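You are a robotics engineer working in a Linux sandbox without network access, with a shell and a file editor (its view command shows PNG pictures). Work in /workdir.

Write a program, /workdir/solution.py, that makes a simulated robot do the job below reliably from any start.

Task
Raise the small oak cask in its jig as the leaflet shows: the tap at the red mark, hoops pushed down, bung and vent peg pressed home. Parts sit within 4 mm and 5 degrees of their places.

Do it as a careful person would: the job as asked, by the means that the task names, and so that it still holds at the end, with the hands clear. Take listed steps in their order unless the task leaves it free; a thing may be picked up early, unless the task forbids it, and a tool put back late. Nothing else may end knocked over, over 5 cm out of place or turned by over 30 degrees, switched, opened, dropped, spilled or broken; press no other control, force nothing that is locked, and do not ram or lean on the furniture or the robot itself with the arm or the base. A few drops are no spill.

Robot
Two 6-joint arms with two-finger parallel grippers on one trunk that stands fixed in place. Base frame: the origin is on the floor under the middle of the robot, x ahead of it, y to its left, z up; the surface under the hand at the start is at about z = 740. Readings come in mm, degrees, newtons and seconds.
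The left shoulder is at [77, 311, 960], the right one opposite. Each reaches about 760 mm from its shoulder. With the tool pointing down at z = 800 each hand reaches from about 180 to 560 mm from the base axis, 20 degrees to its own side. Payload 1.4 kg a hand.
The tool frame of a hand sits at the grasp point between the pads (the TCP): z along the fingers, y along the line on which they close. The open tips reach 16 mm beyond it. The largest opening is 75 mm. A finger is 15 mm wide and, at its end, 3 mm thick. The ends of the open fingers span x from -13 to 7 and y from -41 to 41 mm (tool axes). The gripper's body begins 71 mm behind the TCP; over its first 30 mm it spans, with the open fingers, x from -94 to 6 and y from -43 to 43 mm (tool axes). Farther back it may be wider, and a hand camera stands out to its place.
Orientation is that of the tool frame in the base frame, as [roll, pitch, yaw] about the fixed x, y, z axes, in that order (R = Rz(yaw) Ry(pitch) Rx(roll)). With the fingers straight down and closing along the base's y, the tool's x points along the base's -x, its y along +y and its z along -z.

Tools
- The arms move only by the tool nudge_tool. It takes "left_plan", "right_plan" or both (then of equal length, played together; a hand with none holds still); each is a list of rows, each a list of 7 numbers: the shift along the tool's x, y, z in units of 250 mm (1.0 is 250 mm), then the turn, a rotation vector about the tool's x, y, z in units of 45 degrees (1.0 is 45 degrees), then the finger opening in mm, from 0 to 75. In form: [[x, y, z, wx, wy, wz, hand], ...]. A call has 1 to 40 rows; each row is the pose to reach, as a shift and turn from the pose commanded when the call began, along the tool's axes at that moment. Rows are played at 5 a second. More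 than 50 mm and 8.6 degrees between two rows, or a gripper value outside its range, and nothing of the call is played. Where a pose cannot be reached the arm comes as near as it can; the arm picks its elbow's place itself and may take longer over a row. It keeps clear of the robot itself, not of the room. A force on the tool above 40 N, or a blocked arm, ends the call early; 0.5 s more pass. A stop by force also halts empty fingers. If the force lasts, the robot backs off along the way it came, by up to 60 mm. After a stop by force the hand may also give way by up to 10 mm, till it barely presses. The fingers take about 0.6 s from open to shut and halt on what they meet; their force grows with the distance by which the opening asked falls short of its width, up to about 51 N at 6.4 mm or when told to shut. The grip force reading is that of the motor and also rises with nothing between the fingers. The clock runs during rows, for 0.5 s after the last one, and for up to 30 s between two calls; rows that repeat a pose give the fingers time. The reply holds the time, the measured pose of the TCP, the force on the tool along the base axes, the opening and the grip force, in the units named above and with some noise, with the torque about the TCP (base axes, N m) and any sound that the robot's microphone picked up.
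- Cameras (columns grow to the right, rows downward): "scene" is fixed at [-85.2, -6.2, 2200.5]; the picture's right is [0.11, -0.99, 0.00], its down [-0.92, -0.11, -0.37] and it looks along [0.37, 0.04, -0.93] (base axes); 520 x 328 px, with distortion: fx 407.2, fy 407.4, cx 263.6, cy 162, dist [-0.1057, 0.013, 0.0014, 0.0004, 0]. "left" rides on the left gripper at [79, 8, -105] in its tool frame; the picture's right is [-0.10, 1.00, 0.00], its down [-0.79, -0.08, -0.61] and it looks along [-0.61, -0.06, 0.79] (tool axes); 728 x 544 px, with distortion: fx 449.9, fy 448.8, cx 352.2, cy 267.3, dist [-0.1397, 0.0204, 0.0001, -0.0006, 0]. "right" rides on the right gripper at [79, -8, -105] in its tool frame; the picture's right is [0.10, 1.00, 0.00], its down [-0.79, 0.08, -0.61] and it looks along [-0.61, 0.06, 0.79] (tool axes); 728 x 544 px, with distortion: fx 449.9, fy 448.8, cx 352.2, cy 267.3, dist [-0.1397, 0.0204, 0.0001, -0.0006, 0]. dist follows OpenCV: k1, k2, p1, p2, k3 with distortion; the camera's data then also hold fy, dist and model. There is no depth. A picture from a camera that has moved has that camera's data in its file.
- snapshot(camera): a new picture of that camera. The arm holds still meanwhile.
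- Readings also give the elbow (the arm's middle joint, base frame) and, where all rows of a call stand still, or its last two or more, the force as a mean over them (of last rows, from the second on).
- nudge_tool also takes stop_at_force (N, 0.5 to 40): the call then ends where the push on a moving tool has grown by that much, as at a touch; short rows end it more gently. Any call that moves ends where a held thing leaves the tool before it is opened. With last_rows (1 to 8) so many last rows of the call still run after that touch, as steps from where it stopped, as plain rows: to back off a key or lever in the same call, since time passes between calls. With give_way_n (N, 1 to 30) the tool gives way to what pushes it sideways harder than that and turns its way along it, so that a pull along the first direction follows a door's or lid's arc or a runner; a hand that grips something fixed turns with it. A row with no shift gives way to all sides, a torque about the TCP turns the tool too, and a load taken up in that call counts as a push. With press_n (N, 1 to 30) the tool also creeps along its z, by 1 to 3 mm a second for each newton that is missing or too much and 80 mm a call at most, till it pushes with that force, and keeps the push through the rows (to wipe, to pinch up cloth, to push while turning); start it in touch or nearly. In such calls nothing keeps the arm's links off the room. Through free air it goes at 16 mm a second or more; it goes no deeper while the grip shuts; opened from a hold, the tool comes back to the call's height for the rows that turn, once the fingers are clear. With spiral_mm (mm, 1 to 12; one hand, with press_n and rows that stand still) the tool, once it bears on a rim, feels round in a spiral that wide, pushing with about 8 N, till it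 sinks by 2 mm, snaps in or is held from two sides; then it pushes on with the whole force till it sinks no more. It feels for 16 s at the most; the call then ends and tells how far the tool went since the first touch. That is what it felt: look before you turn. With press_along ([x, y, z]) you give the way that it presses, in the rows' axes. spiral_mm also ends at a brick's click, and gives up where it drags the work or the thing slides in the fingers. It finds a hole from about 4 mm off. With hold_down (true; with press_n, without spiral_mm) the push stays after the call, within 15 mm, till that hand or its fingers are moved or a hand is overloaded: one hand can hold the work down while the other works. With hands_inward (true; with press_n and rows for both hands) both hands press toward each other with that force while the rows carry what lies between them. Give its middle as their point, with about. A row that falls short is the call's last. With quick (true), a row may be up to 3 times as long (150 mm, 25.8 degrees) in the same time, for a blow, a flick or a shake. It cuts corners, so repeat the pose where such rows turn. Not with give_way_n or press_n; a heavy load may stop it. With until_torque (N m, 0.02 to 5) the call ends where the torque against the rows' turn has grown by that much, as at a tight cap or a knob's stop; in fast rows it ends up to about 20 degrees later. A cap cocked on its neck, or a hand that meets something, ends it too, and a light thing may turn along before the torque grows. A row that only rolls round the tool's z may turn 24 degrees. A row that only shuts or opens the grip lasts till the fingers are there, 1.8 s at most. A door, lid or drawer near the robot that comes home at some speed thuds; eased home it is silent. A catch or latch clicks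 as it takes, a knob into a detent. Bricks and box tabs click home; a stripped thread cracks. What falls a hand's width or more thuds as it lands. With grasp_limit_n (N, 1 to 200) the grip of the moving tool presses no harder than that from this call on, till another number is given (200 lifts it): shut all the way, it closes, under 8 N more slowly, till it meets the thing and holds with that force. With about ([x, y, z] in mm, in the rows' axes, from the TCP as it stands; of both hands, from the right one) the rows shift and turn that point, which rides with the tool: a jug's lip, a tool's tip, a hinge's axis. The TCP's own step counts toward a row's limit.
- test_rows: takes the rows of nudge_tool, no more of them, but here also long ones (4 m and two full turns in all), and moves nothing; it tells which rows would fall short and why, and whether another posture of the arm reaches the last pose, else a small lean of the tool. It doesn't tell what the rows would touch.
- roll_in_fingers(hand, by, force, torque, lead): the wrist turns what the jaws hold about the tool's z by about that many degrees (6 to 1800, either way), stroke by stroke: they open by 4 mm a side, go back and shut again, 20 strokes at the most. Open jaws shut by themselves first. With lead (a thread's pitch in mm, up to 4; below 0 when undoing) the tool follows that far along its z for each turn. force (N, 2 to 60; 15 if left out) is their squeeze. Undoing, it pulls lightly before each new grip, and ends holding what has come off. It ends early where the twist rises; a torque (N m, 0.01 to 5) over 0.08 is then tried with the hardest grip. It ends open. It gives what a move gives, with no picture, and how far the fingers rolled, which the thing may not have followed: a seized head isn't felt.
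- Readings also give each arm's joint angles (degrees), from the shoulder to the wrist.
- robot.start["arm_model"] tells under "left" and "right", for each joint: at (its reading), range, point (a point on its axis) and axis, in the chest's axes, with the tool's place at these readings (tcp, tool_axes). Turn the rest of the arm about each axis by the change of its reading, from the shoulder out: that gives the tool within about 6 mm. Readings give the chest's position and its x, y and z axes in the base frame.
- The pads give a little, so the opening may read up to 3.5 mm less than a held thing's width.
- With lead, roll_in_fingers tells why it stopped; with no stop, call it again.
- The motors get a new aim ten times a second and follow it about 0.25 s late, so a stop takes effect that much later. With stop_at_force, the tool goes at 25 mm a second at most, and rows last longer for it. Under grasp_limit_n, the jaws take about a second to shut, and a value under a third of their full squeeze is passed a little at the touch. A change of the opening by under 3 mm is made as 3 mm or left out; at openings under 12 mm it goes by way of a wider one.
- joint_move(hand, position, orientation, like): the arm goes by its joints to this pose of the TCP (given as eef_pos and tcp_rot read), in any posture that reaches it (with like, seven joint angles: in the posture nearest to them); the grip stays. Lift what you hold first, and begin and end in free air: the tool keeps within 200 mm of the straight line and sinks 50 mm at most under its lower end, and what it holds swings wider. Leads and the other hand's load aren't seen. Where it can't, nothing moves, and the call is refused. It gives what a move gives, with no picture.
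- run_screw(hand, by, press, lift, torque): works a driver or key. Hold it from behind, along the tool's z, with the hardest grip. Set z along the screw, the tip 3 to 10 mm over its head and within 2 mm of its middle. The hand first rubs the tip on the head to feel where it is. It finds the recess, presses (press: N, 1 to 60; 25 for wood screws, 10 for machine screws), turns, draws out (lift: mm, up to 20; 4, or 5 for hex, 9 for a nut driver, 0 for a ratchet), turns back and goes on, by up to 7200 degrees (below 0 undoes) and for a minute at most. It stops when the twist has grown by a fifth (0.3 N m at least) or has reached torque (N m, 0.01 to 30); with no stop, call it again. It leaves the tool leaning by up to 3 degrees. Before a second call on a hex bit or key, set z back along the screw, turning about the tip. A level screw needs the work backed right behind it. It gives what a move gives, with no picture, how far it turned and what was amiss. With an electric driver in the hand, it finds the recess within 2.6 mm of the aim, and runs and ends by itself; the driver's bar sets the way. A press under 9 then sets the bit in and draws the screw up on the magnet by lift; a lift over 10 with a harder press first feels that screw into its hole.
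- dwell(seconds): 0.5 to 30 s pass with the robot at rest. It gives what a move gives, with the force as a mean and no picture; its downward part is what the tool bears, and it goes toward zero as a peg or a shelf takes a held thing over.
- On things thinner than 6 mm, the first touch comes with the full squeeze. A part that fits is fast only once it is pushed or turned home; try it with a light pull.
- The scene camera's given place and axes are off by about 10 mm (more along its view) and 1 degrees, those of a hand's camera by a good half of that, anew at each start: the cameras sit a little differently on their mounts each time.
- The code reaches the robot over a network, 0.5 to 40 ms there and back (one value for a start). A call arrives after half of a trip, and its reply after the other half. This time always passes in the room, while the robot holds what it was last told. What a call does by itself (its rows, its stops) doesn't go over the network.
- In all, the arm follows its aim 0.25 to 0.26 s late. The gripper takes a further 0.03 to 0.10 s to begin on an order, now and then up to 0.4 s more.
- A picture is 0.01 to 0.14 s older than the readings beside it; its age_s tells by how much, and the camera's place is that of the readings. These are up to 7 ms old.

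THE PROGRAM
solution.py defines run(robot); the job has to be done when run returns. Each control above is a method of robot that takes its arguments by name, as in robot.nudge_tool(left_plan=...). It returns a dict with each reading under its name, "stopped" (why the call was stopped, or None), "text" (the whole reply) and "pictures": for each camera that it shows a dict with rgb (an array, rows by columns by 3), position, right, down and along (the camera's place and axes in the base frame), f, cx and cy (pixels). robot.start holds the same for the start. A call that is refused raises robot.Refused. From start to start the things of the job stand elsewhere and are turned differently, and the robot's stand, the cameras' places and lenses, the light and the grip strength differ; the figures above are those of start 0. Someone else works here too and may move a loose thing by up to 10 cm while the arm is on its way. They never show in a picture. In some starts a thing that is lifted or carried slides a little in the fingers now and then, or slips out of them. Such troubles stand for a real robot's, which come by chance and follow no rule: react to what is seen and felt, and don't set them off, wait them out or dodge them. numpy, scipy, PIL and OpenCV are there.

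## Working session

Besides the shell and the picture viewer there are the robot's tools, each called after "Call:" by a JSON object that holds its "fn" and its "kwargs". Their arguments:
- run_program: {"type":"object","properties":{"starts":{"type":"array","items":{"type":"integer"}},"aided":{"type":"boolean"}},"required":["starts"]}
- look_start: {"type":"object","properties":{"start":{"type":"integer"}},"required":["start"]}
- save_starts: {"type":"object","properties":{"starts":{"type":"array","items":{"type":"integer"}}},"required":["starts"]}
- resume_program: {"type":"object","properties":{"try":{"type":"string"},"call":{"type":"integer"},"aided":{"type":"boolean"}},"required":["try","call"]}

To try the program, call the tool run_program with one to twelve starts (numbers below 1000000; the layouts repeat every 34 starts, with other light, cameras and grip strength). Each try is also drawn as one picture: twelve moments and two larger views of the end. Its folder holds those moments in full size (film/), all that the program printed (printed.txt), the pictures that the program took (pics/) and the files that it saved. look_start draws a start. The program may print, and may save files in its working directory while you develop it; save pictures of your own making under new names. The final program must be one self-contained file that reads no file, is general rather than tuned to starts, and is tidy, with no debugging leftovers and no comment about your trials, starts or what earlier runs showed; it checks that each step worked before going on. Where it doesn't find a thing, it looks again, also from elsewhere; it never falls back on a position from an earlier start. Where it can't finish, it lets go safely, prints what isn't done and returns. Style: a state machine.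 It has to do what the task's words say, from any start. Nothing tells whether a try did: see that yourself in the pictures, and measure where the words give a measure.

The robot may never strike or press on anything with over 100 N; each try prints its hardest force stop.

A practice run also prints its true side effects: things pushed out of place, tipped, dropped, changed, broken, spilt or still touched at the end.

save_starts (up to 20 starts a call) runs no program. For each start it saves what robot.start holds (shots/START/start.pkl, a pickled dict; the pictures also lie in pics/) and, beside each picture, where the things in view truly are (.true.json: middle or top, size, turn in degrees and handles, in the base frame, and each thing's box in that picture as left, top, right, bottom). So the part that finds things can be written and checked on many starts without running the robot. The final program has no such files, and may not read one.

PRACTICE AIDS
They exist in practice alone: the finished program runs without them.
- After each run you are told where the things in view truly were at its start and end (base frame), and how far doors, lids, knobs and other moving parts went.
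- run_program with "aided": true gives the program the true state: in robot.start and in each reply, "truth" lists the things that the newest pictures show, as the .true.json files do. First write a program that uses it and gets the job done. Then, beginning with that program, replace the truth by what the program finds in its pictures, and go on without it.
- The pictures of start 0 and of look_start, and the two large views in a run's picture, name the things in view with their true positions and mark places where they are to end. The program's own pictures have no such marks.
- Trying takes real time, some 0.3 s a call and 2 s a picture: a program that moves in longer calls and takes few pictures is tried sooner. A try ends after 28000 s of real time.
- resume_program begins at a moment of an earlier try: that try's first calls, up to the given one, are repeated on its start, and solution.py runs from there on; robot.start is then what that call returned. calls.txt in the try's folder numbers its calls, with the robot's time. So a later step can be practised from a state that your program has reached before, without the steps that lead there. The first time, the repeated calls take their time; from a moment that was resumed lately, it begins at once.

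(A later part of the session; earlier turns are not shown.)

```bash
cd /workdir/dev; cat src/0*.py src/35*.py src/36*.py src/40_sight.py
```

```text
FINGER_FRONT = np.array([[6.3, 1.6, 15.8], [6.4, 4.06, 5.0], [6.7, 7.0, -12.9], [6.0, 18.3, -37.5], [8.0, 23.7, -57.0]])
FINGER_BACK = np.array([[-3.9, -0.3, 15.8], [-14.15, -0.3, 5.0], [-30.0, 0.6, -12.9], [-46.5, 0.8, -37.5], [-80.0, 0.6, -57.0]])


@lru_cache(60)
def hand_shape(width):
    """The gripper in its tool frame at an opening; only the finger edges that are known well are marked."""
    shape = Shape(3.0)
    for side in (1, -1):
        front, back = [(line + [0, width / 2, 0]) * [1, side, 1] for line in (FINGER_FRONT, FINGER_BACK)]
        inner, outer = front.copy(), back.copy()
        inner[:, 1] = side * width / 2
        outer[:, 1] += side * np.array([1.9, 3.5, 4.5, 8.0, 20.0])
        for k in range(4):
            shape.block(np.concatenate([line[k:k + 2] for line in (front, back, inner, outer)]), "hand", False)
            shape.line(front[k], front[k + 1])
            if k < 3 and width > 45:
                shape.line(back[k], back[k + 1])
        shape.line(front[0], inner[0] - [0, side * 0.2, 0])
    shape.box(-96, 8, -45, 45, -86, -57, "unknown", False)
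    return shape.box(-80, -10, -35, 35, -240, -86, "unknown", False)


def stave_shape(tap):
    """A stave in the cask's frame: it stands on z = 0 with its round face toward +x."""
    shape, half = Shape(4.5), np.radians(17.85)

    def section(z, outer):
        a = np.linspace(-half, half, 7)
        return np.r_[np.c_[outer * np.cos(a), outer * np.sin(a), np.full(7, z)],
                     [(52.8, side * 52.8 * np.tan(half), z) for side in (1, -1)]]

    for run in STAVE_RUNS:
        for lower, upper in zip(run, run[1:]):
            shape.block(np.r_[section(*lower), section(*upper)], "oak")
    angles = np.linspace(-half, half, 5)
    for pair in zip(angles, angles[1:]):
        shape.block([(r * np.cos(a), r * np.sin(a), z) for a in pair for r, z in STAVE_RIM], "oak")
    for box in TAP if tap else ():
        shape.box(*box, "brass", False)
    return shape


STAVE_RUNS = [[(0, 62.4), (20.5, 62.4)], [(20.5, 64), (42, 68.1), (62, 70.1), (91.8, 70.1)],
              [(91.8, 67.6), (107, 67.2), (130, 65)], [(130, 62.5), (142, 62.3)]]
STAVE_RIM = [(62.3, 142), (62, 146), (60.6, 150), (57, 150), (56.5, 142)]
TAP = [(66, 97, -7.5, 7.5, 34, 50), (83, 93, -4.5, 4.5, 27, 36), (84, 92, -15, 15, 50, 59)]
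STAVE, TAP_STAVE = stave_shape(False), stave_shape(True)
JIG = (Shape().box(-95, 90, -90, 90, 0, 14, "jig").tube(68.3, 75.3, 13, 22, "jig")
       .prism(ring(55.4, 0, 10, 18), 13, 28, "jig").prism([(-93.7, -12.3), (-93.7, 12.3), (-76.5, 0)], 14.7, 15, "mark"))
IRON = Shape().tube(62.7, 64.85, 0, 20, "iron")
COPPER = Shape().tube(67.8, 69.3, 0, 16, "copper")
BOTTOM = Shape().prism(ring(55.3, 0, 10), 0, 8.3, "lid").box(-40, 40, -8, 8, 1, 22, "lid")
HEAD = Shape(6.0).tube(10.3, 55.7, 0, 8, "lid").tube(10.3, 18.8, 1, 21, "lid")
BUNG = Shape(3.0).tube(4.1, 14.6, 13, 28, "rubber").tube(4.1, 10, 0, 13.5, "rubber")
PEG = Shape(2.5).tube(0, 6, 13, 36.5, "pine").tube(0, 4, 0, 13.5, "pine")
RACK = Shape().box(-135.5, 135.5, -27, 37.1, 0, 26.2, "pine")
TRAY = Shape(5.0).box(-50, 50, -22, 22, 0, 19.4, "pine")
SOCKETS = [shift(52 * k, 1, 6) @ turn(2, -90) @ turn(1, 1.0) @ shift(-61, 0, 0) for k in range(-2, 3)]
TRAY_SEATS = {"bung": shift(-25.5, 0, 7), "peg": shift(24, 0, 7)}
WEIGHTS = {STAVE: 0.45, TAP_STAVE: 0.6, IRON: 1.2, COPPER: 0.85, BOTTOM: 0.55, HEAD: 0.55, BUNG: 0.1, PEG: 0.0}


# ---------------------------------------------------------------- sight

class View:
    """One picture, and the pose of the camera that took it."""

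    def __init__(self, picture, at, hand=None):
        self.rgb = picture["rgb"]
        self.pose, self.hand = at, hand
        self.focal = np.array([picture["f"], picture.get("fy", picture["f"])], np.float32)
        self.centre = np.array([picture["cx"], picture["cy"]], np.float32)
        self.lens = [float(k) for k in picture.get("dist", [0] * 5)]
        self.size = np.array([self.rgb.shape[1], self.rgb.shape[0] * (0.79 if hand else 1)])
        self.covered = np.zeros(self.rgb.shape[:2], np.uint8)

    @lru_cache(4)
    def light(self):
        """The picture in linear light, and its logarithm."""
        linear = cv2.GaussianBlur(cv2.LUT(self.rgb, np.float32(np.linspace(0, 1, 256) ** 2.2)), (0, 0), 0.7)
        return linear, cv2.log(255 * cv2.pow(linear, 1 / 2.2) + 8)

    def cover(self, hand):
        """Marks the pixels that the fingers hide."""
        for corners in hand.shape.corners[:64].reshape(8, 8, 3):
            cv2.fillConvexPoly(self.covered, cv2.convexHull(self.project(apply(hand.pose, corners)).astype(np.int32)), 1)
        self.covered = cv2.dilate(self.covered, np.ones((9, 9), np.uint8))

    def pixels(self, points):
        """Where points given in the camera's frame appear."""
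        depth = np.maximum(points[..., 2], 1.0)
        x, y = points[..., 0] / depth, points[..., 1] / depth
        r = np.minimum(x * x + y * y, 2.0)
        k1, k2, p1, p2, k3 = self.lens
        gain = 1 + r * (k1 + r * (k2 + r * k3))
        bent = [x * gain + 2 * p1 * x * y + p2 * (r + 2 * x * x), y * gain + p1 * (r + 2 * y * y) + 2 * p2 * x * y]
        return np.stack(bent, -1) * self.focal + self.centre

    def project(self, points):
        return self.pixels(apply(inv(self.pose), points))

    def inside(self, pixels, border=5):
        return ((pixels > border) & (pixels < self.size - border)).all(-1)

    @lru_cache(32)
    def materials(self):
        """How likely each material is at each pixel (0 to 255); a hand camera's picture is halved for this."""
        tones = self.light()[1] @ TO_TONES.astype(np.float32)
        pixels, shown = self.shows(np.stack(grid(np.arange(230, 740, 9), np.arange(-480, 560, 9), [TABLE]), -1))
        bare = sample(tones, pixels[None, shown if shown.sum() > 50 else slice(None)])[0]
        common = np.median(bare, 0)
        for _ in range(3):
            common = np.median(bare[np.argsort(norm((bare - common) * [0.2, 1, 1]))[:len(bare) // 2]], 0)
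        tones = (cv2.pyrDown(tones) if self.hand else tones) - common
        odds = []
        for kind, tone in enumerate(np.float32(TONES)):
            away = tones - tone
            away[..., 0] -= np.clip(away[..., 0], 0.2 * (kind == KIND["table"]), TOP_LIGHT)
            odds.append(cv2.pow(1 + (away * away) @ np.float32([0.2, 0.055, 0.07]) ** -2 / 6, -5))
        return np.uint8(255 * np.array(odds) / (sum(odds) + 0.003))

    def chance(self, kinds, pixels):
        """How likely it is that the pixels show one of some materials."""
        return sample(self.materials()[kinds].sum(0, np.float32), pixels / (2 if self.hand else 1)) / 255

    def shows(self, points):
        """Pixels of points, and which of them lie in the picture and clear of the fingers."""
        seen = apply(inv(self.pose), points)
        pixels = self.pixels(seen)
        shown = self.inside(pixels) & (norm(seen[..., :2]) < 1.3 * seen[..., 2])
        return pixels, shown & (sample(self.covered, pixels.reshape(-1, pixels.shape[-2], 2)).reshape(shown.shape) == 0)

    @lru_cache(3)
    def slopes(self, blur):
        """Steps of log colour to the right and downward, at a scale of so many pixels."""
        soft = cv2.GaussianBlur(self.light()[1], (0, 0), blur)
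        return [cv2.Sobel(soft, -1, dx, 1 - dx, ksize=1, scale=1.25 * np.hypot(blur, 1.5)) for dx in (1, 0)]


def sample(image, pixels):
    pixels = np.ascontiguousarray(pixels, np.float32)
    return cv2.remap(image, pixels, None, cv2.INTER_LINEAR, borderMode=cv2.BORDER_REPLICATE)


def cast(scene, eye, rays):
    """Depth, material and normal of what each ray meets first, the table included."""
    depth = np.where(rays[:, 2] < -1e-3, (TABLE - eye[2]) / np.minimum(rays[:, 2], -1e-3), 1e4)
    beyond = (np.abs(eye[:2] + rays[:, :2] * depth[:, None] - [510, 80]) > [370, 580]).any(1)
    kind, normal = np.where(beyond, KIND["unknown"], KIND["table"]), np.tile(UP, (len(rays), 1))
    for body in scene:
        R = body.pose[:3, :3]
        t, material, facing = body.shape.cast(apply(inv(body.pose), eye), rays @ R)
        closer = t < depth
        depth[closer], kind[closer], normal[closer] = t[closer], material[closer], facing[closer] @ R.T
    return depth, kind, normal


def expect(view, body, scene, most=420):
    """The edges of a body that should show in a view, each with the colour step to look for."""
    to_camera = inv(view.pose) @ body.pose
    points, along = body.shape.outline(inv(to_camera)[:3, 3])
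    seen, along = apply(to_camera, points), along @ to_camera[:3, :3].T
    across = np.cross(unit(seen), along)
    keep = np.flatnonzero((seen[:, 2] > 40) & view.inside(view.pixels(seen)) & (norm(across) > 0.25))
    keep = keep[np.linspace(0, len(keep) - 1, min(len(keep), 2 * most)).astype(int)]
    points, seen, along, across = points[keep], seen[keep], along[keep], unit(across[keep])
    reach = norm(seen)
    probes = unit(seen) + np.multiply.outer(np.array([0.4, -0.4, 2.2, -2.2]) / view.focal[0], across)
    depth, kind, normal = cast(scene, view.pose[:3, 3], unit(probes).reshape(-1, 3) @ view.pose[:3, :3].T)
    depth, kind, normal = depth.reshape(4, -1), kind.reshape(4, -1), normal.reshape(4, -1, 3)
    shown = np.abs(np.minimum(depth[0], depth[1]) - reach) < 2.5
    differs = (kind[0] != kind[1]) | (np.abs(depth[0] - depth[1]) > 4) | ((normal[0] * normal[1]).sum(1) < 0.8)
    vague = kind == KIND["unknown"]
    clean = (kind[:2] == kind[2:]).all(0) & (depth > reach + np.where(vague, 25, -12)).all(0)
    colour = COLOURS[kind] + TOP_LIGHT * normal[..., 2:]
    step = (colour[0] + colour[2] - colour[1] - colour[3]) / 2
    light = step.mean(1, keepdims=True)
    probe = unit((step - light) / 0.08 ** 2 + light / 0.33 ** 2)
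    signed = ((kind[0] != kind[1]) | (np.abs(light[:, 0]) > 0.17)) & ~vague.any(0)
    probe[~signed] = unit([1, 1, 1])
    pixels = view.pixels(seen)
    tangent = unit(view.pixels(seen + along) - pixels)
    normal = np.c_[-tangent[:, 1], tangent[:, 0]]
    normal *= np.sign(((view.pixels(seen + across) - pixels) * normal).sum(1))[:, None]
    keep = np.flatnonzero(shown & differs & clean)
    keep = keep[np.linspace(0, len(keep) - 1, min(len(keep), most)).astype(int)]
    return SimpleNamespace(
        view=view, body=body, points=points[keep], pixels=pixels[keep], normal=normal[keep], probe=probe[keep],
        size=np.clip((step * probe).sum(1) * signed, 0.25, 0.6)[keep], signed=signed[keep], firm=(kind[0] != kind[1])[keep])


def measure(edges, reach):
    """Adds to expected edges the four likeliest offsets (pixels along their normals) and their strengths."""
    count = len(edges.points)
    steps = np.arange(-reach - 1, reach + 2)
    tangent = edges.normal[:, ::-1] * [-1, 1]
    at = (edges.pixels[:, None, None] + edges.normal[:, None, None] * steps[:, None, None]
          + tangent[:, None, None] * np.linspace(-2.4, 2.4, 5)[:, None]).reshape(count, -1, 2)
    linear, log = [sample(image, at).reshape(count, -1, 5, 3).mean(2) for image in edges.view.light()]
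    response = ((log[:, 2:] - log[:, :-2]) * edges.probe[:, None]).sum(2) / (0.3 * edges.size[:, None])
    response = np.where(edges.signed[:, None], response, np.abs(response))
    peak = np.where((response == ndimage.maximum_filter1d(response, 3, axis=1)) & (response > 0.3), response, 0)
    peak[:, [0, -1]] = 0
    rows, best = np.arange(count)[:, None], np.argsort(-peak, axis=1)[:, :4]
    edges.strength = np.minimum(peak[rows, best], 1) ** 1.5 * np.where(edges.firm, 1, 0.6)[:, None]
    best = np.clip(best, 2, 2 * reach - 2)
    change = (linear[:, 2:] - linear[:, :-2]) / (linear.mean(1, keepdims=True) + 1e-3)
    curve = np.stack([(change[rows, best + k] * change[rows, best]).sum(2) for k in range(-2, 3)], -1)
    top = curve[..., 1:4].argmax(-1) + 1
    a, b, c = [np.take_along_axis(curve, (top + k)[..., None], -1)[..., 0] for k in (-1, 0, 1)]
    edges.offset = best + top - 2 - reach + np.clip(0.5 * (c - a) / np.maximum(2 * b - a - c, 1e-9), -0.7, 0.7)
    return edges


class Loose:
    """Lets the pose of a body or a view vary: by so many mm and degrees (one sigma) in a pivot frame."""

    def __init__(self, thing, sigma, pivot=np.eye(4), riders=()):
        self.thing, self.sigma = thing, np.asarray(sigma, float)
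        self.frame = thing.pose @ pivot
        self.seats = {item: inv(self.frame) @ item.pose for item in (thing, *riders)}
        self.state, self.covariance = np.zeros(6), np.eye(6)

    def poses(self, item, states):
        return self.frame @ twist(states * self.sigma) @ self.seats[item]

    def set(self, state):
        self.state = state
        for item in self.seats:
            item.pose = self.poses(item, state)

    def moves(self, edges):
        return edges.view in self.seats or edges.body in self.seats

    def pixels(self, edges, states):
        camera, body = [self.poses(item, states) if item in self.seats else item.pose for item in (edges.view, edges.body)]
        return edges.view.pixels(apply(inv(camera) @ body, edges.points))


def thin(edges, count):
    """The firmest edges, at most so many."""
    order = np.flatnonzero(edges.firm if edges.firm.sum() > 25 else np.ones_like(edges.firm))
    order = order[np.linspace(0, len(order) - 1, min(len(order), count)).astype(int)]
    return SimpleNamespace(**{k: v[order] if isinstance(v, np.ndarray) else v for k, v in vars(edges).items()})


def agreement(edges, pixels, blur):
    """How well the picture shows the expected steps at each set of pixels, summed over the edges."""
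    right, down = [sample(slope, pixels) for slope in edges.view.slopes(blur)]
    response = ((right * edges.normal[:, :1] + down * edges.normal[:, 1:]) * edges.probe).sum(-1) / edges.size
    response = np.where(edges.signed, response, 0.5 * np.abs(response))
    return (np.clip(response, -0.2, 0.8) * edges.view.inside(pixels, 2)).sum(-1)


def search(loose, expected):
    """Coarse step: draws poses from the prior and closes in on those that suit the pictures best."""
    expected = [thin(e, max(30, 130 // len(expected))) for e in expected]
    rng = np.random.default_rng(0)
    states = np.r_[[loose.state], rng.normal(size=(2500, 6)) * 1.2]
    for blur, spread in ((5.0, 0.3), (3.0, 0.15), (2.0, 0.07), (1.5, 0.0)):
        score = sum(agreement(e, loose.pixels(e, states), blur) for e in expected) - 0.25 * (states ** 2).sum(1)
        best = states[np.argsort(-score)[:30]]
        states = np.r_[best, best[(rng.random(1200) ** 2 * 30).astype(int)] + spread * rng.normal(size=(1200, 6))]
    loose.set(best[0])


def shares(residual, strength, scale):
    weight = strength * np.exp(-0.5 * (residual / scale) ** 2)
    return weight / (weight.sum(1, keepdims=True) + 0.12)


def fit(views, bodies, scene, loose, coarse=()):
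    """Moves the loose things until the edges of the bodies lie on the edges in the pictures.

    scene(view) lists all that the view may show. Returns for each body the share of its edges against other
    materials that were found, their number, and the share found of the fainter edges within it.
    """
    def expected(wanted=lambda view, body: True):
        pairs = [(view, body) for view in views for body in bodies if wanted(view, body)]
        return [e for e in (expect(view, body, scene(view)) for view, body in pairs) if len(e.points) > 3]

    for k, item in enumerate(coarse):
        unsure = [thing for later in coarse[k + 1:] for thing in later.seats]
        edges = expected(lambda view, body: (body in item.seats) != (view in item.seats) and body not in unsure)
        if edges:
            search(item, edges)
    nudges = np.r_[np.zeros((1, 6)), 1e-3 * np.eye(6)]
    size = 6 * len(loose)
    for reach, scales in ((11, (5, 4, 3, 2.5)), (6, (2, 1.5, 1.2, 1.2, 1.2))):
        marks = [measure(e, reach) for e in expected()]
        for scale in scales:
            A, b = np.eye(size), -np.concatenate([np.zeros(0)] + [item.state for item in loose])
            for e in marks:
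                J = np.zeros((len(e.points), size))
                for k, item in enumerate(loose):
                    if item.moves(e):
                        moved = item.pixels(e, item.state + nudges)
                        J[:, 6 * k:6 * k + 6] = 1e3 * ((moved[1:] - moved[0]) * e.normal).sum(-1).T
                now = ((e.view.project(apply(e.body.pose, e.points)) - e.pixels) * e.normal).sum(1)
                residual = e.offset - now[:, None]
                e.found = shares(residual, e.strength, scale)
                weight = e.found / (0.8 * scale ** 2)
                A += (J.T * weight.sum(1)) @ J
                b += J.T @ (weight * residual).sum(1)
            covariance = np.linalg.inv(A)
            for k, item in enumerate(loose):
                part = slice(6 * k, 6 * k + 6)
                item.set(item.state + (1.3 if scale > 1.2 else 1) * covariance[part] @ b)
                item.covariance = covariance[part, part] * np.outer(item.sigma, item.sigma)
    result = {}
    for body in bodies:
        found, firm = np.hstack([np.zeros((2, 0))] + [[e.found.sum(1), e.firm] for e in marks if e.body is body])
        share, faint, overall = [(found * part).sum() / (0.88 * part.sum() + 2) for part in (firm, 1 - firm, 1 + 0 * firm)]
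        result[body] = SimpleNamespace(share=share, faint=faint, overall=overall, count=int(firm.sum()))
    return result


def mosaic(views, x, y, z, kinds):
    """Maps at height z of how likely some materials are, and of how well each place was seen."""
    points = np.stack(grid(x, y, [TABLE + z]), -1).reshape(len(x), len(y), 3)
    likely, weight = np.zeros((len(kinds), len(x), len(y))), np.full((len(x), len(y)), 1e-3)
    for view in views:
        pixels, shown = view.shows(points)
        steep = shown * unit(view.pose[:3, 3] - points)[..., 2] ** 3
        likely += [steep * view.chance(WOODS if kind in WOODS else [kind], pixels) for kind in kinds]
        weight += steep
    return np.float32(likely / weight), weight


def candidates(views, shape, yaws, middle, reach, count, z=0.0, step=2.5):
    """The likeliest poses of a shape that stands upright at height z, from the colours in the views."""
    x, y = [np.arange(c - r, c + r, step) for c, r in zip(middle, reach)]
    height = 2 * shape.half[2]
    kinds = sorted({*shape.kinds, *(tube[4] for tube in shape.tubes)} - {KIND["unknown"]})
    likely, weight = mosaic(views, x, y, z + shape.middle[2] + 0.1 * height, kinds + [KIND["oak"]])
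    hidden = np.float32(np.where(weight < 0.01, 0.35, 0.5 * likely[-1]))
    size = int((norm(shape.half[:2]) + 0.5 * height + 14) / step)
    down = np.stack(grid(*[np.arange(-size, size + 1) * step] * 2, [-1e4]), -1)
    scores = []
    for yaw in yaws:
        depth, kind, _ = [a.reshape(2 * size + 1, -1) for a in shape.cast(UP * 1e4, unit(apply(turn(2, -yaw), down)))]
        solid = np.isfinite(depth)
        gap = ndimage.distance_transform_edt(~solid) * step
        around = np.minimum(gap / (0.5 * height), 1) * (gap < 0.5 * height + 12)
        score = 0
        for material, alike in zip(kinds, likely):
            on = solid & (kind == material)
            inside, outside = [cv2.filter2D(image, -1, np.float32(part / max(part.sum(), 1)), borderType=cv2.BORDER_CONSTANT)
                               for image, part in ((alike + hidden, on), (alike, around))]
            score = score + (inside - outside) * (1 if on.sum() > 0.1 * solid.sum() else 0.3)
        scores.append(score)
    scores, found = np.array(scores), []
    while len(found) < count and scores.max() > 0.12:
        k, i, j = np.unravel_index(scores.argmax(), scores.shape)
        found.append((on_table(x[i], y[j], yaws[k], z), scores[k, i, j]))
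        scores[:, np.hypot(x[:, None] - x[i], y - y[j]) < max(12, 0.6 * shape.half[:2].min())] = 0
    return foundcat: 'src/0*.py': No such file or directory
```

```bash
cd /workdir/dev; cat src/50_arm.py src/60_cell.py
```

```text
# ---------------------------------------------------------------- motion

class NoWay(Trouble):
    """No free path was found."""


class Lost(Trouble):
    """A thing is not where it was thought to be: it has been moved, or it has left the fingers."""

    def __init__(self, body, message):
        super().__init__(message)
        self.body = body


@lru_cache(60)
def hand_spheres(width):
    """Rows of x, y, z and radius that cover the gripper and its camera in the tool frame."""
    rows = []
    for z, count in ((15, 3), (10, 4), (4, 5), (-3, 5), (-10, 6), (-19, 6), (-31, 5), (-45, 5), (-58, 6)):
        thick, back = [np.interp(-z, -line[:, 2], line[:, k]) for line, k in ((FINGER_FRONT, 1), (FINGER_BACK, 0))]
        radius = max(thick, 2.6) / 2
        rows += [(x, side * (width / 2 + radius), z, radius)
                 for x in np.linspace(7 - radius, back + radius, count) for side in (1, -1)]
    rows += [(x, y, -75, 16) for x in np.linspace(-83, -5, 5) for y in (-32, -11, 11, 32)]
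    rows += [(-76, 0, -95, 26), (-44, 0, -108, 38), (-44, 0, -140, 38), (-85, 0, -166, 42), (82, 0, -109, 27)]
    return np.array(rows + [(x, 0, -113, 15) for x in (0, 18, 36, 54)], float)


def fence(x0, x1, y0, y1, z0, z1):
    return Body("fence", Shape().box(x0, x1, y0, y1, z0, z1, "unknown", False), np.eye(4))


class Arm:
    """One arm: its state, its paths through the room, and their execution against the joints' friction."""

    LEVER = np.array([8.0, 8.0, 6.0, 4.5, 3.5, 2.0])
    STIFFNESS = np.array([80.0, 80.0, 80.0, 10.0, 10.0, 10.0])
    FOLDED = np.array([-25.0, 112.0, 55.0, 0.0, 0.0])
    FRICTION = np.array([0.32, 1.05, 0.55, 0.56, 0.55, 0.43])

    def __init__(self, cell, hand):
        self.cell, self.hand = cell, hand
        self.kinematics = Kinematics(cell.robot.start, hand)
        self.calibration = Calibration(self.kinematics, hand)
        self.local = np.eye(4)
        self.held, self.grip = None, None
        self.read(cell.robot.start)
        self.command, self.opening = self.q.copy(), 75.0
        self.sag = np.array([0.0, -0.15, -0.15, 0.0, 0.0, 0.0])
        self.in_step, self.free, self.push = True, True, np.zeros(3)

    # state

    def read(self, reply):
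        R = Rotation.from_euler("xyz", reply[self.hand + "_tcp_rot"], degrees=True).as_matrix()
        self.q = self.kinematics.solve(pose(R, reply[self.hand + "_eef_pos"]))[0]
        self.width = reply[self.hand + "_width"]
        self.force = np.array(reply[self.hand + "_wrist_force"], float)
        self.carry()

    def carry(self):
        if self.held:
            self.held.pose = self.tool() @ self.grip

    def tool(self, q=None):
        return self.local @ self.calibration.tool(self.q if q is None else q)

    def solve(self, T):
        return self.calibration.solve(inv(self.local) @ T)

    @contextmanager
    def unbiased(self):
        """Sets aside the correction that holds only near the present posture."""
        kept, self.local = self.local, np.eye(4)
        try:
            yield
        finally:
            self.local = kept

    def take(self, body):
        self.held, self.grip = body, None if body is None else inv(self.tool()) @ body.pose

    def bodies(self):
        """The hand and the limbs as things that can hide others from a camera."""
        joints = self.kinematics.forward(self.q)[1]
        limbs, corners = Shape(), 38 * np.array([(1, 1, 0), (1, -1, 0), (-1, 0, 1), (-1, 0, -1)])
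        for a, b in zip(joints[1:4], joints[2:5]):
            limbs.block(np.r_[a + corners, b + corners], "unknown", False)
        return [Body("hand", hand_shape(round(self.width, 1)), self.tool()), Body("arm", limbs, np.eye(4))]

    # clearance

    def spheres(self, q, width=None):
        """Centres and radii of spheres that cover the hand and the arm from the elbow on."""
        rows = hand_spheres(round(max(self.width, self.opening) if width is None else width, 1))
        joints = self.kinematics.forward(q)[1]
        share = np.linspace(0, 1, 7)[:, None]
        fore = joints[..., 2:3, :] + share * (joints[..., 3:4, :] - joints[..., 2:3, :])
        upper = joints[..., 1:2, :] + share[4:6] * (joints[..., 2:3, :] - joints[..., 1:2, :])
        points = np.concatenate([apply(self.tool(q), rows[:, :3]), joints[..., 4:5, :], fore, upper], -2)
        return points, np.r_[rows[:, 3], 42, np.full(9, 46.0)]

    def laden(self, q, width=None):
        """The same spheres, and more for the held thing."""
        points, radii = self.spheres(q, width)
        if not self.held:
            return points, radii
        skin = self.held.shape.skin()
        return np.concatenate([points, apply(self.tool(q) @ self.grip, skin)], -2), np.r_[radii, np.ones(len(skin))]

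    def gaps(self, q, width=None, skip=(), loaded=True):
        """Least distance of the arm and its load from everything else, for each posture."""
        spheres, other = (self.laden if loaded else self.spheres)(q, width), self.cell.other(self)
        gap = self.cell.gaps(*spheres, (self.held, *skip))
        return gap if other in skip else np.minimum(gap, apart(spheres, other.spheres(other.q)) - 25)

    # paths

    def steps(self, a, b, size=12.0):
        count = int((np.abs(b - a) * self.LEVER).sum() / 1.5 / size) + 1
        return a + (b - a) * np.arange(1, count + 1)[:, None] / count

    def climb(self, q, spare, rng):
        """Postures that lead step by step from q up into open space and back toward the shoulder."""
        home, chain, gap = np.r_[q[0], self.FOLDED], [], self.gaps(q[None])[0]
        for _ in range(24):
            trials = q + unit(rng.normal(size=(48, 6)) * [1, 1, 1, 1, 0.6, 0.4]) * np.clip(1.5 * gap, 10, 45) / self.LEVER
            gaps, (points, radii) = self.gaps(trials), self.laden(trials)
            low = (points[..., 2] - radii).min(-1)
            merit = np.minimum(gaps, 30) + 0.6 * np.minimum(low, 950) - 0.3 * norm((trials - home) * self.LEVER)
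            best = np.argmax(merit + 10 * np.minimum(spare(trials, gaps), 1))
            q, gap = trials[best], gaps[best]
            chain.append(q)
            if low[best] > 950 and gap > 30:
                break
        return chain + [home]

    def route(self, goal, margin):
        """Corner postures of a free way to the goal, from a lazily checked road map; None if none is found."""
        ends = np.array([self.q, goal])
        end_gaps, end_points = self.gaps(ends), self.tool(ends)[:, :3, 3]
        least_room = min(3, self.kinematics.room(ends).min() - 0.1)

        def spare(q, gaps):
            away = norm(self.tool(q)[:, None, :3, 3] - end_points)
            need = np.minimum(margin, (end_gaps + 0.12 * away - 2).min(1))
            return np.minimum(gaps - need, 5 * (self.kinematics.room(q) - least_room))

        def free(a, b):
            q = self.steps(a, b)
            return all((spare(part, self.gaps(part)) >= 0).all() for part in (q[::5], q))

        if free(*ends):
            return [goal]
        rng, nodes, checked = np.random.default_rng(0), ends, {}
        for _ in range(3):
            nodes = np.concatenate([nodes, *(self.climb(end, spare, rng) for end in ends)])
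            cost = norm((nodes[:, None] - nodes) * self.LEVER) ** 1.1 + 25
            for (i, j), good in checked.items():
                cost[i, j] = cost[j, i] = cost[i, j] * good
            for _ in range(120):
                before, chain = dijkstra(cost, indices=1, return_predecessors=True)[1], [0]
                while chain[-1] != 1 and before[0] >= 0:
                    chain.append(before[chain[-1]])
                for i, j in zip(chain, chain[1:]):
                    if (i, j) not in checked:
                        checked[i, j] = free(nodes[i], nodes[j])
                    if not checked[i, j]:
                        cost[i, j] = cost[j, i] = 0
                        break
                else:
                    if before[0] < 0:
                        break
                    return list(nodes[chain[1:]])
        return None

    def travel(self, goal, opening=None):
        """Goes to a posture round all that is known, slower where it passes close."""
        fine, last = [], self.q
        if opening is not None:
            self.opening = opening
        corners = next(filter(None, (self.route(goal, margin) for margin in (32, 18, 7))), None)
        if corners is None:
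            raise NoWay(f"no free way for the {self.hand} arm")
        for corner in corners:
            part = self.steps(last, corner, 4.0)
            stride = np.clip(ndimage.minimum_filter1d(self.gaps(part), 9) / 4.5, 2, 9)
            mark = np.floor(np.cumsum(1 / stride))
            fine += list(part[:-1][np.diff(mark) > 0]) + [corner]
            last = corner
        self.play(np.array(fine))

    def straight(self, stations, step=8.0):
        """Postures along the straight ways of the tool through one pose or several."""
        poses = [self.tool()]
        for T in np.reshape(stations, (-1, 4, 4)):
            way = untwist(inv(poses[-1]) @ T)
            poses += list(between(poses[-1], T, int(max(norm(way[:3]), 3 * norm(way[3:])) / step) + 1))
        q = self.solve(np.array(poses[1:]))[0]
        if self.kinematics.room(q).min() < min(0.5, self.kinematics.room(self.q) - 0.5) or q[:, 2].min() < min(6, self.q[2] - 1):
            raise Trouble(f"the {self.hand} arm cannot follow a straight way")
        return q

    def slide(self, T, step=8.0):
        self.play(self.straight(T, step))

    # execution

    def send(self, commands, opening=None, **options):
        """Plays commanded postures as rows."""
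        if opening is not None:
            self.opening = float(np.clip(opening, 0, 75))
        limits = self.kinematics.limits + [0.3, -0.3]
        queue, last = [], self.command
        for q in np.clip(commands, limits[:, 0], limits[:, 1]):
            way = untwist(inv(self.kinematics.tool(last)) @ self.kinematics.tool(q))
            count = int(max(norm(way[:3]) / 44, norm(way[3:]) / 7.5)) + 1
            queue += list(last + (q - last) * np.arange(1, count + 1)[:, None] / count)
            last = q
        for first in range(0, len(queue), 40):
            part = np.array(queue[first:first + 40])
            ways = untwist(inv(self.kinematics.tool(self.command)) @ self.kinematics.tool(part)) / np.repeat([250, 45], 3)
            self.command = part[-1]
            self.nudge(np.c_[ways, np.full(len(part), self.opening)].tolist(), **options)

    def nudge(self, rows, **options):
        stopped = self.cell.note(self.cell.robot.nudge_tool(**{self.hand + "_plan": rows}, **options))["stopped"]
        if stopped:
            self.command, self.in_step = self.q.copy(), False
        if self.held and (self.width < 0.8 or "left the tool" in (stopped or "")):
            body, self.held = self.held, None
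            raise Lost(body, f"the {body.name} has slipped out of the fingers")
        if stopped:
            raise Trouble(f"the {self.hand} arm was stopped: {stopped}")

    def deflection(self, force, point, q):
        """How far the joints' commands must lead for a point (tool frame) to push with a force (N)."""
        tool, joints, axes = self.kinematics.forward(q)
        return np.degrees(np.cross(axes, apply(tool, [point]) - joints) @ force / 1000 / self.STIFFNESS)

    def lead(self, q):
        """How far the commands must lie beyond postures for the arm to rest there with its load."""
        if not self.held:
            return self.sag
        return self.sag + self.deflection(WEIGHTS[self.held.shape] * UP, apply(self.grip, self.held.shape.middle), q)

    def play(self, postures):
        """Moves through postures, leading each joint by as much as its friction holds it back."""
        change = np.diff(np.r_[[self.q], postures], axis=0)
        aims = postures + self.lead(postures)
        commands = aims + 0.85 * self.FRICTION * np.clip(change / 0.1, -1, 1)
        self.free, self.push = True, np.zeros(3)
        self.send([*commands, commands[-1], aims[-1]])

    def ease(self, stations, step=4.0, force=None, point=(0, 0, 0), fade=8, tremor=1.8):
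        """Goes straight through poses with a tremor that frees the joints of their friction and then dies away.

        With a force (N), a point given in the tool frame pushes on what it meets. Coming through free air, the
        push begins at the end of the way; otherwise the push that is there passes over into the new one.
        """
        postures, wanted = self.straight(stations, step), np.zeros(3) if force is None else force
        rows = 2 + int(norm(wanted - self.push) / 2)
        if self.free:
            share, present = np.r_[np.zeros(len(postures)), np.arange(1, rows + 1)[:rows * (force is not None)] / rows], 0
        else:
            share, present = np.linspace(0, 1, max(rows, len(postures)) + 1)[1:], self.command - self.lead(self.q) - self.q
        share = np.r_[share, np.ones(fade + 1)][:, None]
        postures = postures[np.minimum(np.arange(len(share)), len(postures) - 1)]
        aims = postures + self.lead(postures) + share * self.deflection(wanted, point, postures[-1]) + (1 - share) * present
        sizes = np.r_[np.full(len(aims) - fade - 1, tremor), np.linspace(tremor, 0.6, fade), 0]
        self.free, self.push = force is None, wanted
        self.send(aims + (sizes * (-1) ** np.arange(len(sizes)))[:, None] * self.FRICTION * [1, 1, -1, 1, 1, 1])

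    def thrust(self, T, force, point):
        """Builds up a hard push at a pose and takes it back in the same call, which would else end as blocked."""
        q, ramp = self.solve(T)[0], np.linspace(0.05, 1, int(norm(force) / 3) + 2)
        self.free, self.push = False, ramp[0] * force
        self.send(q + self.lead(q) + np.r_[ramp[1:], 1, 1, ramp[::-1], ramp[0]][:, None] * self.deflection(force, point, q))

    def settle(self, T, within=1.0, point=(0, 0, 0), tries=3):
        """Eases to T through free air until a point given in the tool frame is where T has it."""
        for attempt in range(tries):
            self.ease(T, tremor=2.4 if attempt else 2.0)
            if self.in_step:
                self.sag = self.sag + np.clip(self.command - self.q - self.lead(self.q), -0.6, 0.6) / 3
            else:
                self.command, self.in_step = self.q + self.lead(self.q), True
            error = apply(self.tool(), point) - apply(T, point)
            if norm(error * [1, 1, 0.7]) < within:
                break
        return error

    def set_opening(self, opening):
        self.send([self.command] * 2, opening)

    def shut(self, width, opening=0.0, squeeze=200):
        """Closes the fingers in small steps on a thing of about that width."""
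        steps = np.arange(max(width - 3, 12.2, opening + 3), self.opening - 3, 4.5)[::-1]
        self.opening = opening
        self.nudge([[0.0] * 6 + [float(each)] for each in (*steps, opening, opening)], grasp_limit_n=squeeze)


def apart(first, second):
    """Least distance between sets of spheres (many postures of the first) and one other set."""
    (a, ra), (b, rb) = first, second
    keep_a, keep_b = [(r > 12.5) | (np.arange(len(r)) % 6 == 0) for r in (ra, rb)]
    d = cdist(a[..., keep_a, :].reshape(-1, 3), b[keep_b]) - rb[keep_b]
    return (d.min(1).reshape(a.shape[:-2] + (-1,)) - ra[keep_a]).min(-1)


class Cell:
    """The two arms, their cameras, and what is known of the things on the table."""

    def __init__(self, robot):
        self.robot = robot
        self.bodies = {}
        self.jig_free, self.snapped = True, False
        self.unseen = fence(150, 900, -700, 800, 700, 912)
        self.leaflet = Body("leaflet", Shape().box(0, 200, -170, 430, -20, 330, "unknown", False), on_table(738, 0) @ turn(1, 14))
        self.fences = [self.unseen, self.leaflet, fence(-300, 135, -600, 600, 0, 905), fence(-300, 70, -135, 135, 0, 1700),
                       fence(0, 1200, -1200, -575, 0, 930)]
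        self.arms = {hand: Arm(self, hand) for hand in HANDS}

    def other(self, arm):
        return self.arms[HANDS[arm.hand == "left"]]

    def add(self, name, shape, at):
        self.bodies[name] = Body(name, shape, at)
        return self.bodies[name]

    def staves(self):
        return [body for body in self.bodies.values() if body.shape in (STAVE, TAP_STAVE)]

    def group(self, stand):
        """A stand and all that sits in it."""
        return [body for body in self.bodies.values() if stand is not None and stand in (body, body.stand)]

    @contextmanager
    def without(self, *bodies):
        """Leaves bodies out of the known things for a while."""
        kept = self.bodies
        self.bodies = {name: body for name, body in kept.items() if body not in bodies}
        try:
            yield
        finally:
            self.bodies = kept

    def note(self, reply):
        self.snapped = self.snapped or "snap" in reply["text"].partition("heard")[2]
        for arm in self.arms.values():
            arm.read(reply)
        return reply

    def gaps(self, points, radii, skip=()):
        """Least distance of each set of spheres from the table and the things on it."""
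        flat, sizes = points.reshape(-1, 3), np.broadcast_to(radii, points.shape[:-1]).ravel()
        gap = np.minimum(flat[:, 2] - sizes - TABLE, 80)
        for body in [*self.bodies.values(), *self.fences]:
            if body not in skip:
                box = apply(body.pose, body.shape.corners)
                near = np.flatnonzero(((flat > box.min(0) - 90) & (flat < box.max(0) + 90)).all(1))
                if len(near):
                    gap[near] = np.minimum(gap[near], body.shape.distance(apply(inv(body.pose), flat[near]), sizes[near]))
        return gap.reshape(points.shape[:-1]).min(-1)

    # looking

    def view_of(self, arm, picture):
        view = View(picture, arm.tool() @ arm.calibration.mount(), arm.hand)
        view.q, view.fingers = arm.q.copy(), hand_shape(round(arm.width, 1))
        view.blockers = self.other(arm).bodies()
        view.cover(self.own_hand(view))
        return view

    def look(self, arm):
        self.note(self.robot.dwell(seconds=0.5))
        return self.view_of(arm, self.robot.snapshot(camera=arm.hand)["pictures"][arm.hand])

    def own_hand(self, view):
        return Body("hand", view.fingers, view.pose @ inv(self.arms[view.hand].calibration.mount()))

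    def scene(self, view):
        return [*self.bodies.values(), *view.blockers, self.own_hand(view), self.leaflet]

    def renew(self, views):
        """Gives earlier views the camera poses of the present calibration."""
        for view in views:
            calibration = self.arms[view.hand].calibration
            view.pose = calibration.tool(view.q) @ calibration.mount()

    def viewpoints(self, arm, target, distance, elevation, count=6000, row=140):
        """Free postures from which the arm's camera has the target near the given row of its picture."""
        rng = np.random.default_rng(len(self.bodies))
        azimuth = heading(target - arm.kinematics.base) + rng.uniform(-110, 110, count)
        cameras = (shift(*target) @ turn(2, azimuth) @ turn(1, 90 + rng.uniform(*elevation, count))
                   @ shift(0, 0, -rng.uniform(*distance, count)) @ turn(2, rng.uniform(-180, 180, count))
                   @ turn(0, -np.degrees(np.arctan((267 - row) / 450))))
        q, room = arm.solve(cameras @ inv(arm.calibration.mount()))
        q = q[room > 7][:300]
        return q[arm.gaps(q, skip=[self.other(arm)]) > 22] if len(q) else q

    def visible(self, arm, q, points, skip):
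        """For each posture and point, whether the arm's camera would see the point."""
        mount = arm.calibration.mount()
        cameras = arm.tool(q) @ mount
        seen = apply(inv(cameras), points)
        x, y = seen[..., 0] / seen[..., 2], seen[..., 1] / seen[..., 2]
        shown = (seen[..., 2] > 60) & (np.abs(x) < 0.78) & (y > -0.58) & (y < 0.33)
        shown &= np.isinf(hand_shape(round(arm.opening)).cast(mount[:3, 3], unit(seen).reshape(-1, 3) @ mount[:3, :3].T)[0]).reshape(x.shape)
        tall = [body for body in self.bodies.values() if body not in skip and body.shape.half[2] > 20] + self.other(arm).bodies()
        for k, point in enumerate(points):
            shown[:, k] &= cast(tall, point, unit(cameras[:, :3, 3] - point))[0] > norm(seen[:, k])
        return shown

    def park(self, arm):
        """Takes the arm out of the other's way, to its own side."""
        side = 1 if arm.hand == "left" else -1
        arm.local = np.eye(4)
        arm.travel(np.r_[18.0 * side, arm.FOLDED], opening=None if arm.held else 75)

    # calibration

    def sight_fingers(self, view):
        calibration = self.arms[view.hand].calibration
        hand, kept = self.own_hand(view), view.pose
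        view.pose = hand.pose @ calibration.nominal
        loose = Loose(view, 1.3 * calibration.SIGMA[6:12])
        result = fit([view], [hand], lambda view: [hand, *self.bodies.values()], [loose], [loose])[hand]
        if result.share > 0.6:
            calibration.mounts.append((inv(hand.pose) @ view.pose, weight_of(loose.covariance, [0.2] * 3 + [0.1] * 3)))
        view.pose = kept

    def sight_jig(self, view):
        """Finds the jig in a view without trusting the camera's pose; returns where it appears to stand."""
        calibration = self.arms[view.hand].calibration
        known = self.bodies.get("jig")
        middle, reach = (known.pose[:2, 3], (70, 70)) if known else ((560, 50), (330, 420))
        yaws = heading(known.pose[:, 0]) + np.arange(-9, 10, 3) if known else np.arange(-180, 180, 6)
        for at, _ in candidates([view], JIG, yaws, middle, reach, 1, step=2.5 if known else 4.0):
            jig = Body("jig", JIG, at)
            sight = apply(inv(at), view.pose[:3, 3])
            line = turn(2, heading(sight)) @ turn(1, np.degrees(np.arccos(unit(sight)[2])))
            loose = Loose(jig, [5, 5, 18, 3, 3, 3], shift(0, 0, 14) @ line)
            others = [body for body in self.bodies.values() if body is not known]
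            fit([view], [jig], lambda view: [jig, self.own_hand(view), *view.blockers, *others], [loose], [loose])
            kept, loose = view.pose, Loose(view, [12, 12, 12, 3, 3, 3])
            result = fit([view], [jig], lambda view: [jig, self.own_hand(view), *view.blockers, *others], [loose])[jig]
            seen, view.pose = inv(jig.pose) @ view.pose, kept
            if result.share > 0.7 and result.faint > 0.45 and result.count > 40:
                calibration.sightings.append((view.q, seen, weight_of(loose.covariance, [0.5] * 3 + [0.08] * 3)))
                return at
        return None

    def calibrate(self, arm, distance, count):
        """Looks at the jig from postures that differ as much as they can from those used so far."""
        jig, views = self.bodies["jig"], []
        options = self.viewpoints(arm, jig.pose[:3, 3] + 20 * UP, distance, (40, 88))
        options = options[arm.gaps(options) > 22]
        options = options[self.visible(arm, options, apply(jig.pose, JIG.skin()[:24]), [jig]).mean(1) > 0.75]
        chosen, spread = [], np.array([0.5, 1, 1, 1.3, 1.3, 0.6])
        used = [q for q, _, _ in arm.calibration.sightings] or [arm.q]
        while len(chosen) < min(count, len(options)):
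            chosen.append(options[cdist(options * spread, np.array(used + chosen) * spread).min(1).argmax()])
        while chosen:
            try:
                arm.travel(chosen.pop(int(np.argmin(norm((chosen - arm.q) * arm.LEVER)))))
            except NoWay:
                continue
            views.append(self.look(arm))
            if len(arm.calibration.mounts) < 5:
                self.sight_fingers(views[-1])
            self.sight_jig(views[-1])
            jig.pose = arm.calibration.update(jig.pose, np.array([30, 30, 5]) * self.jig_free)
        return views
```

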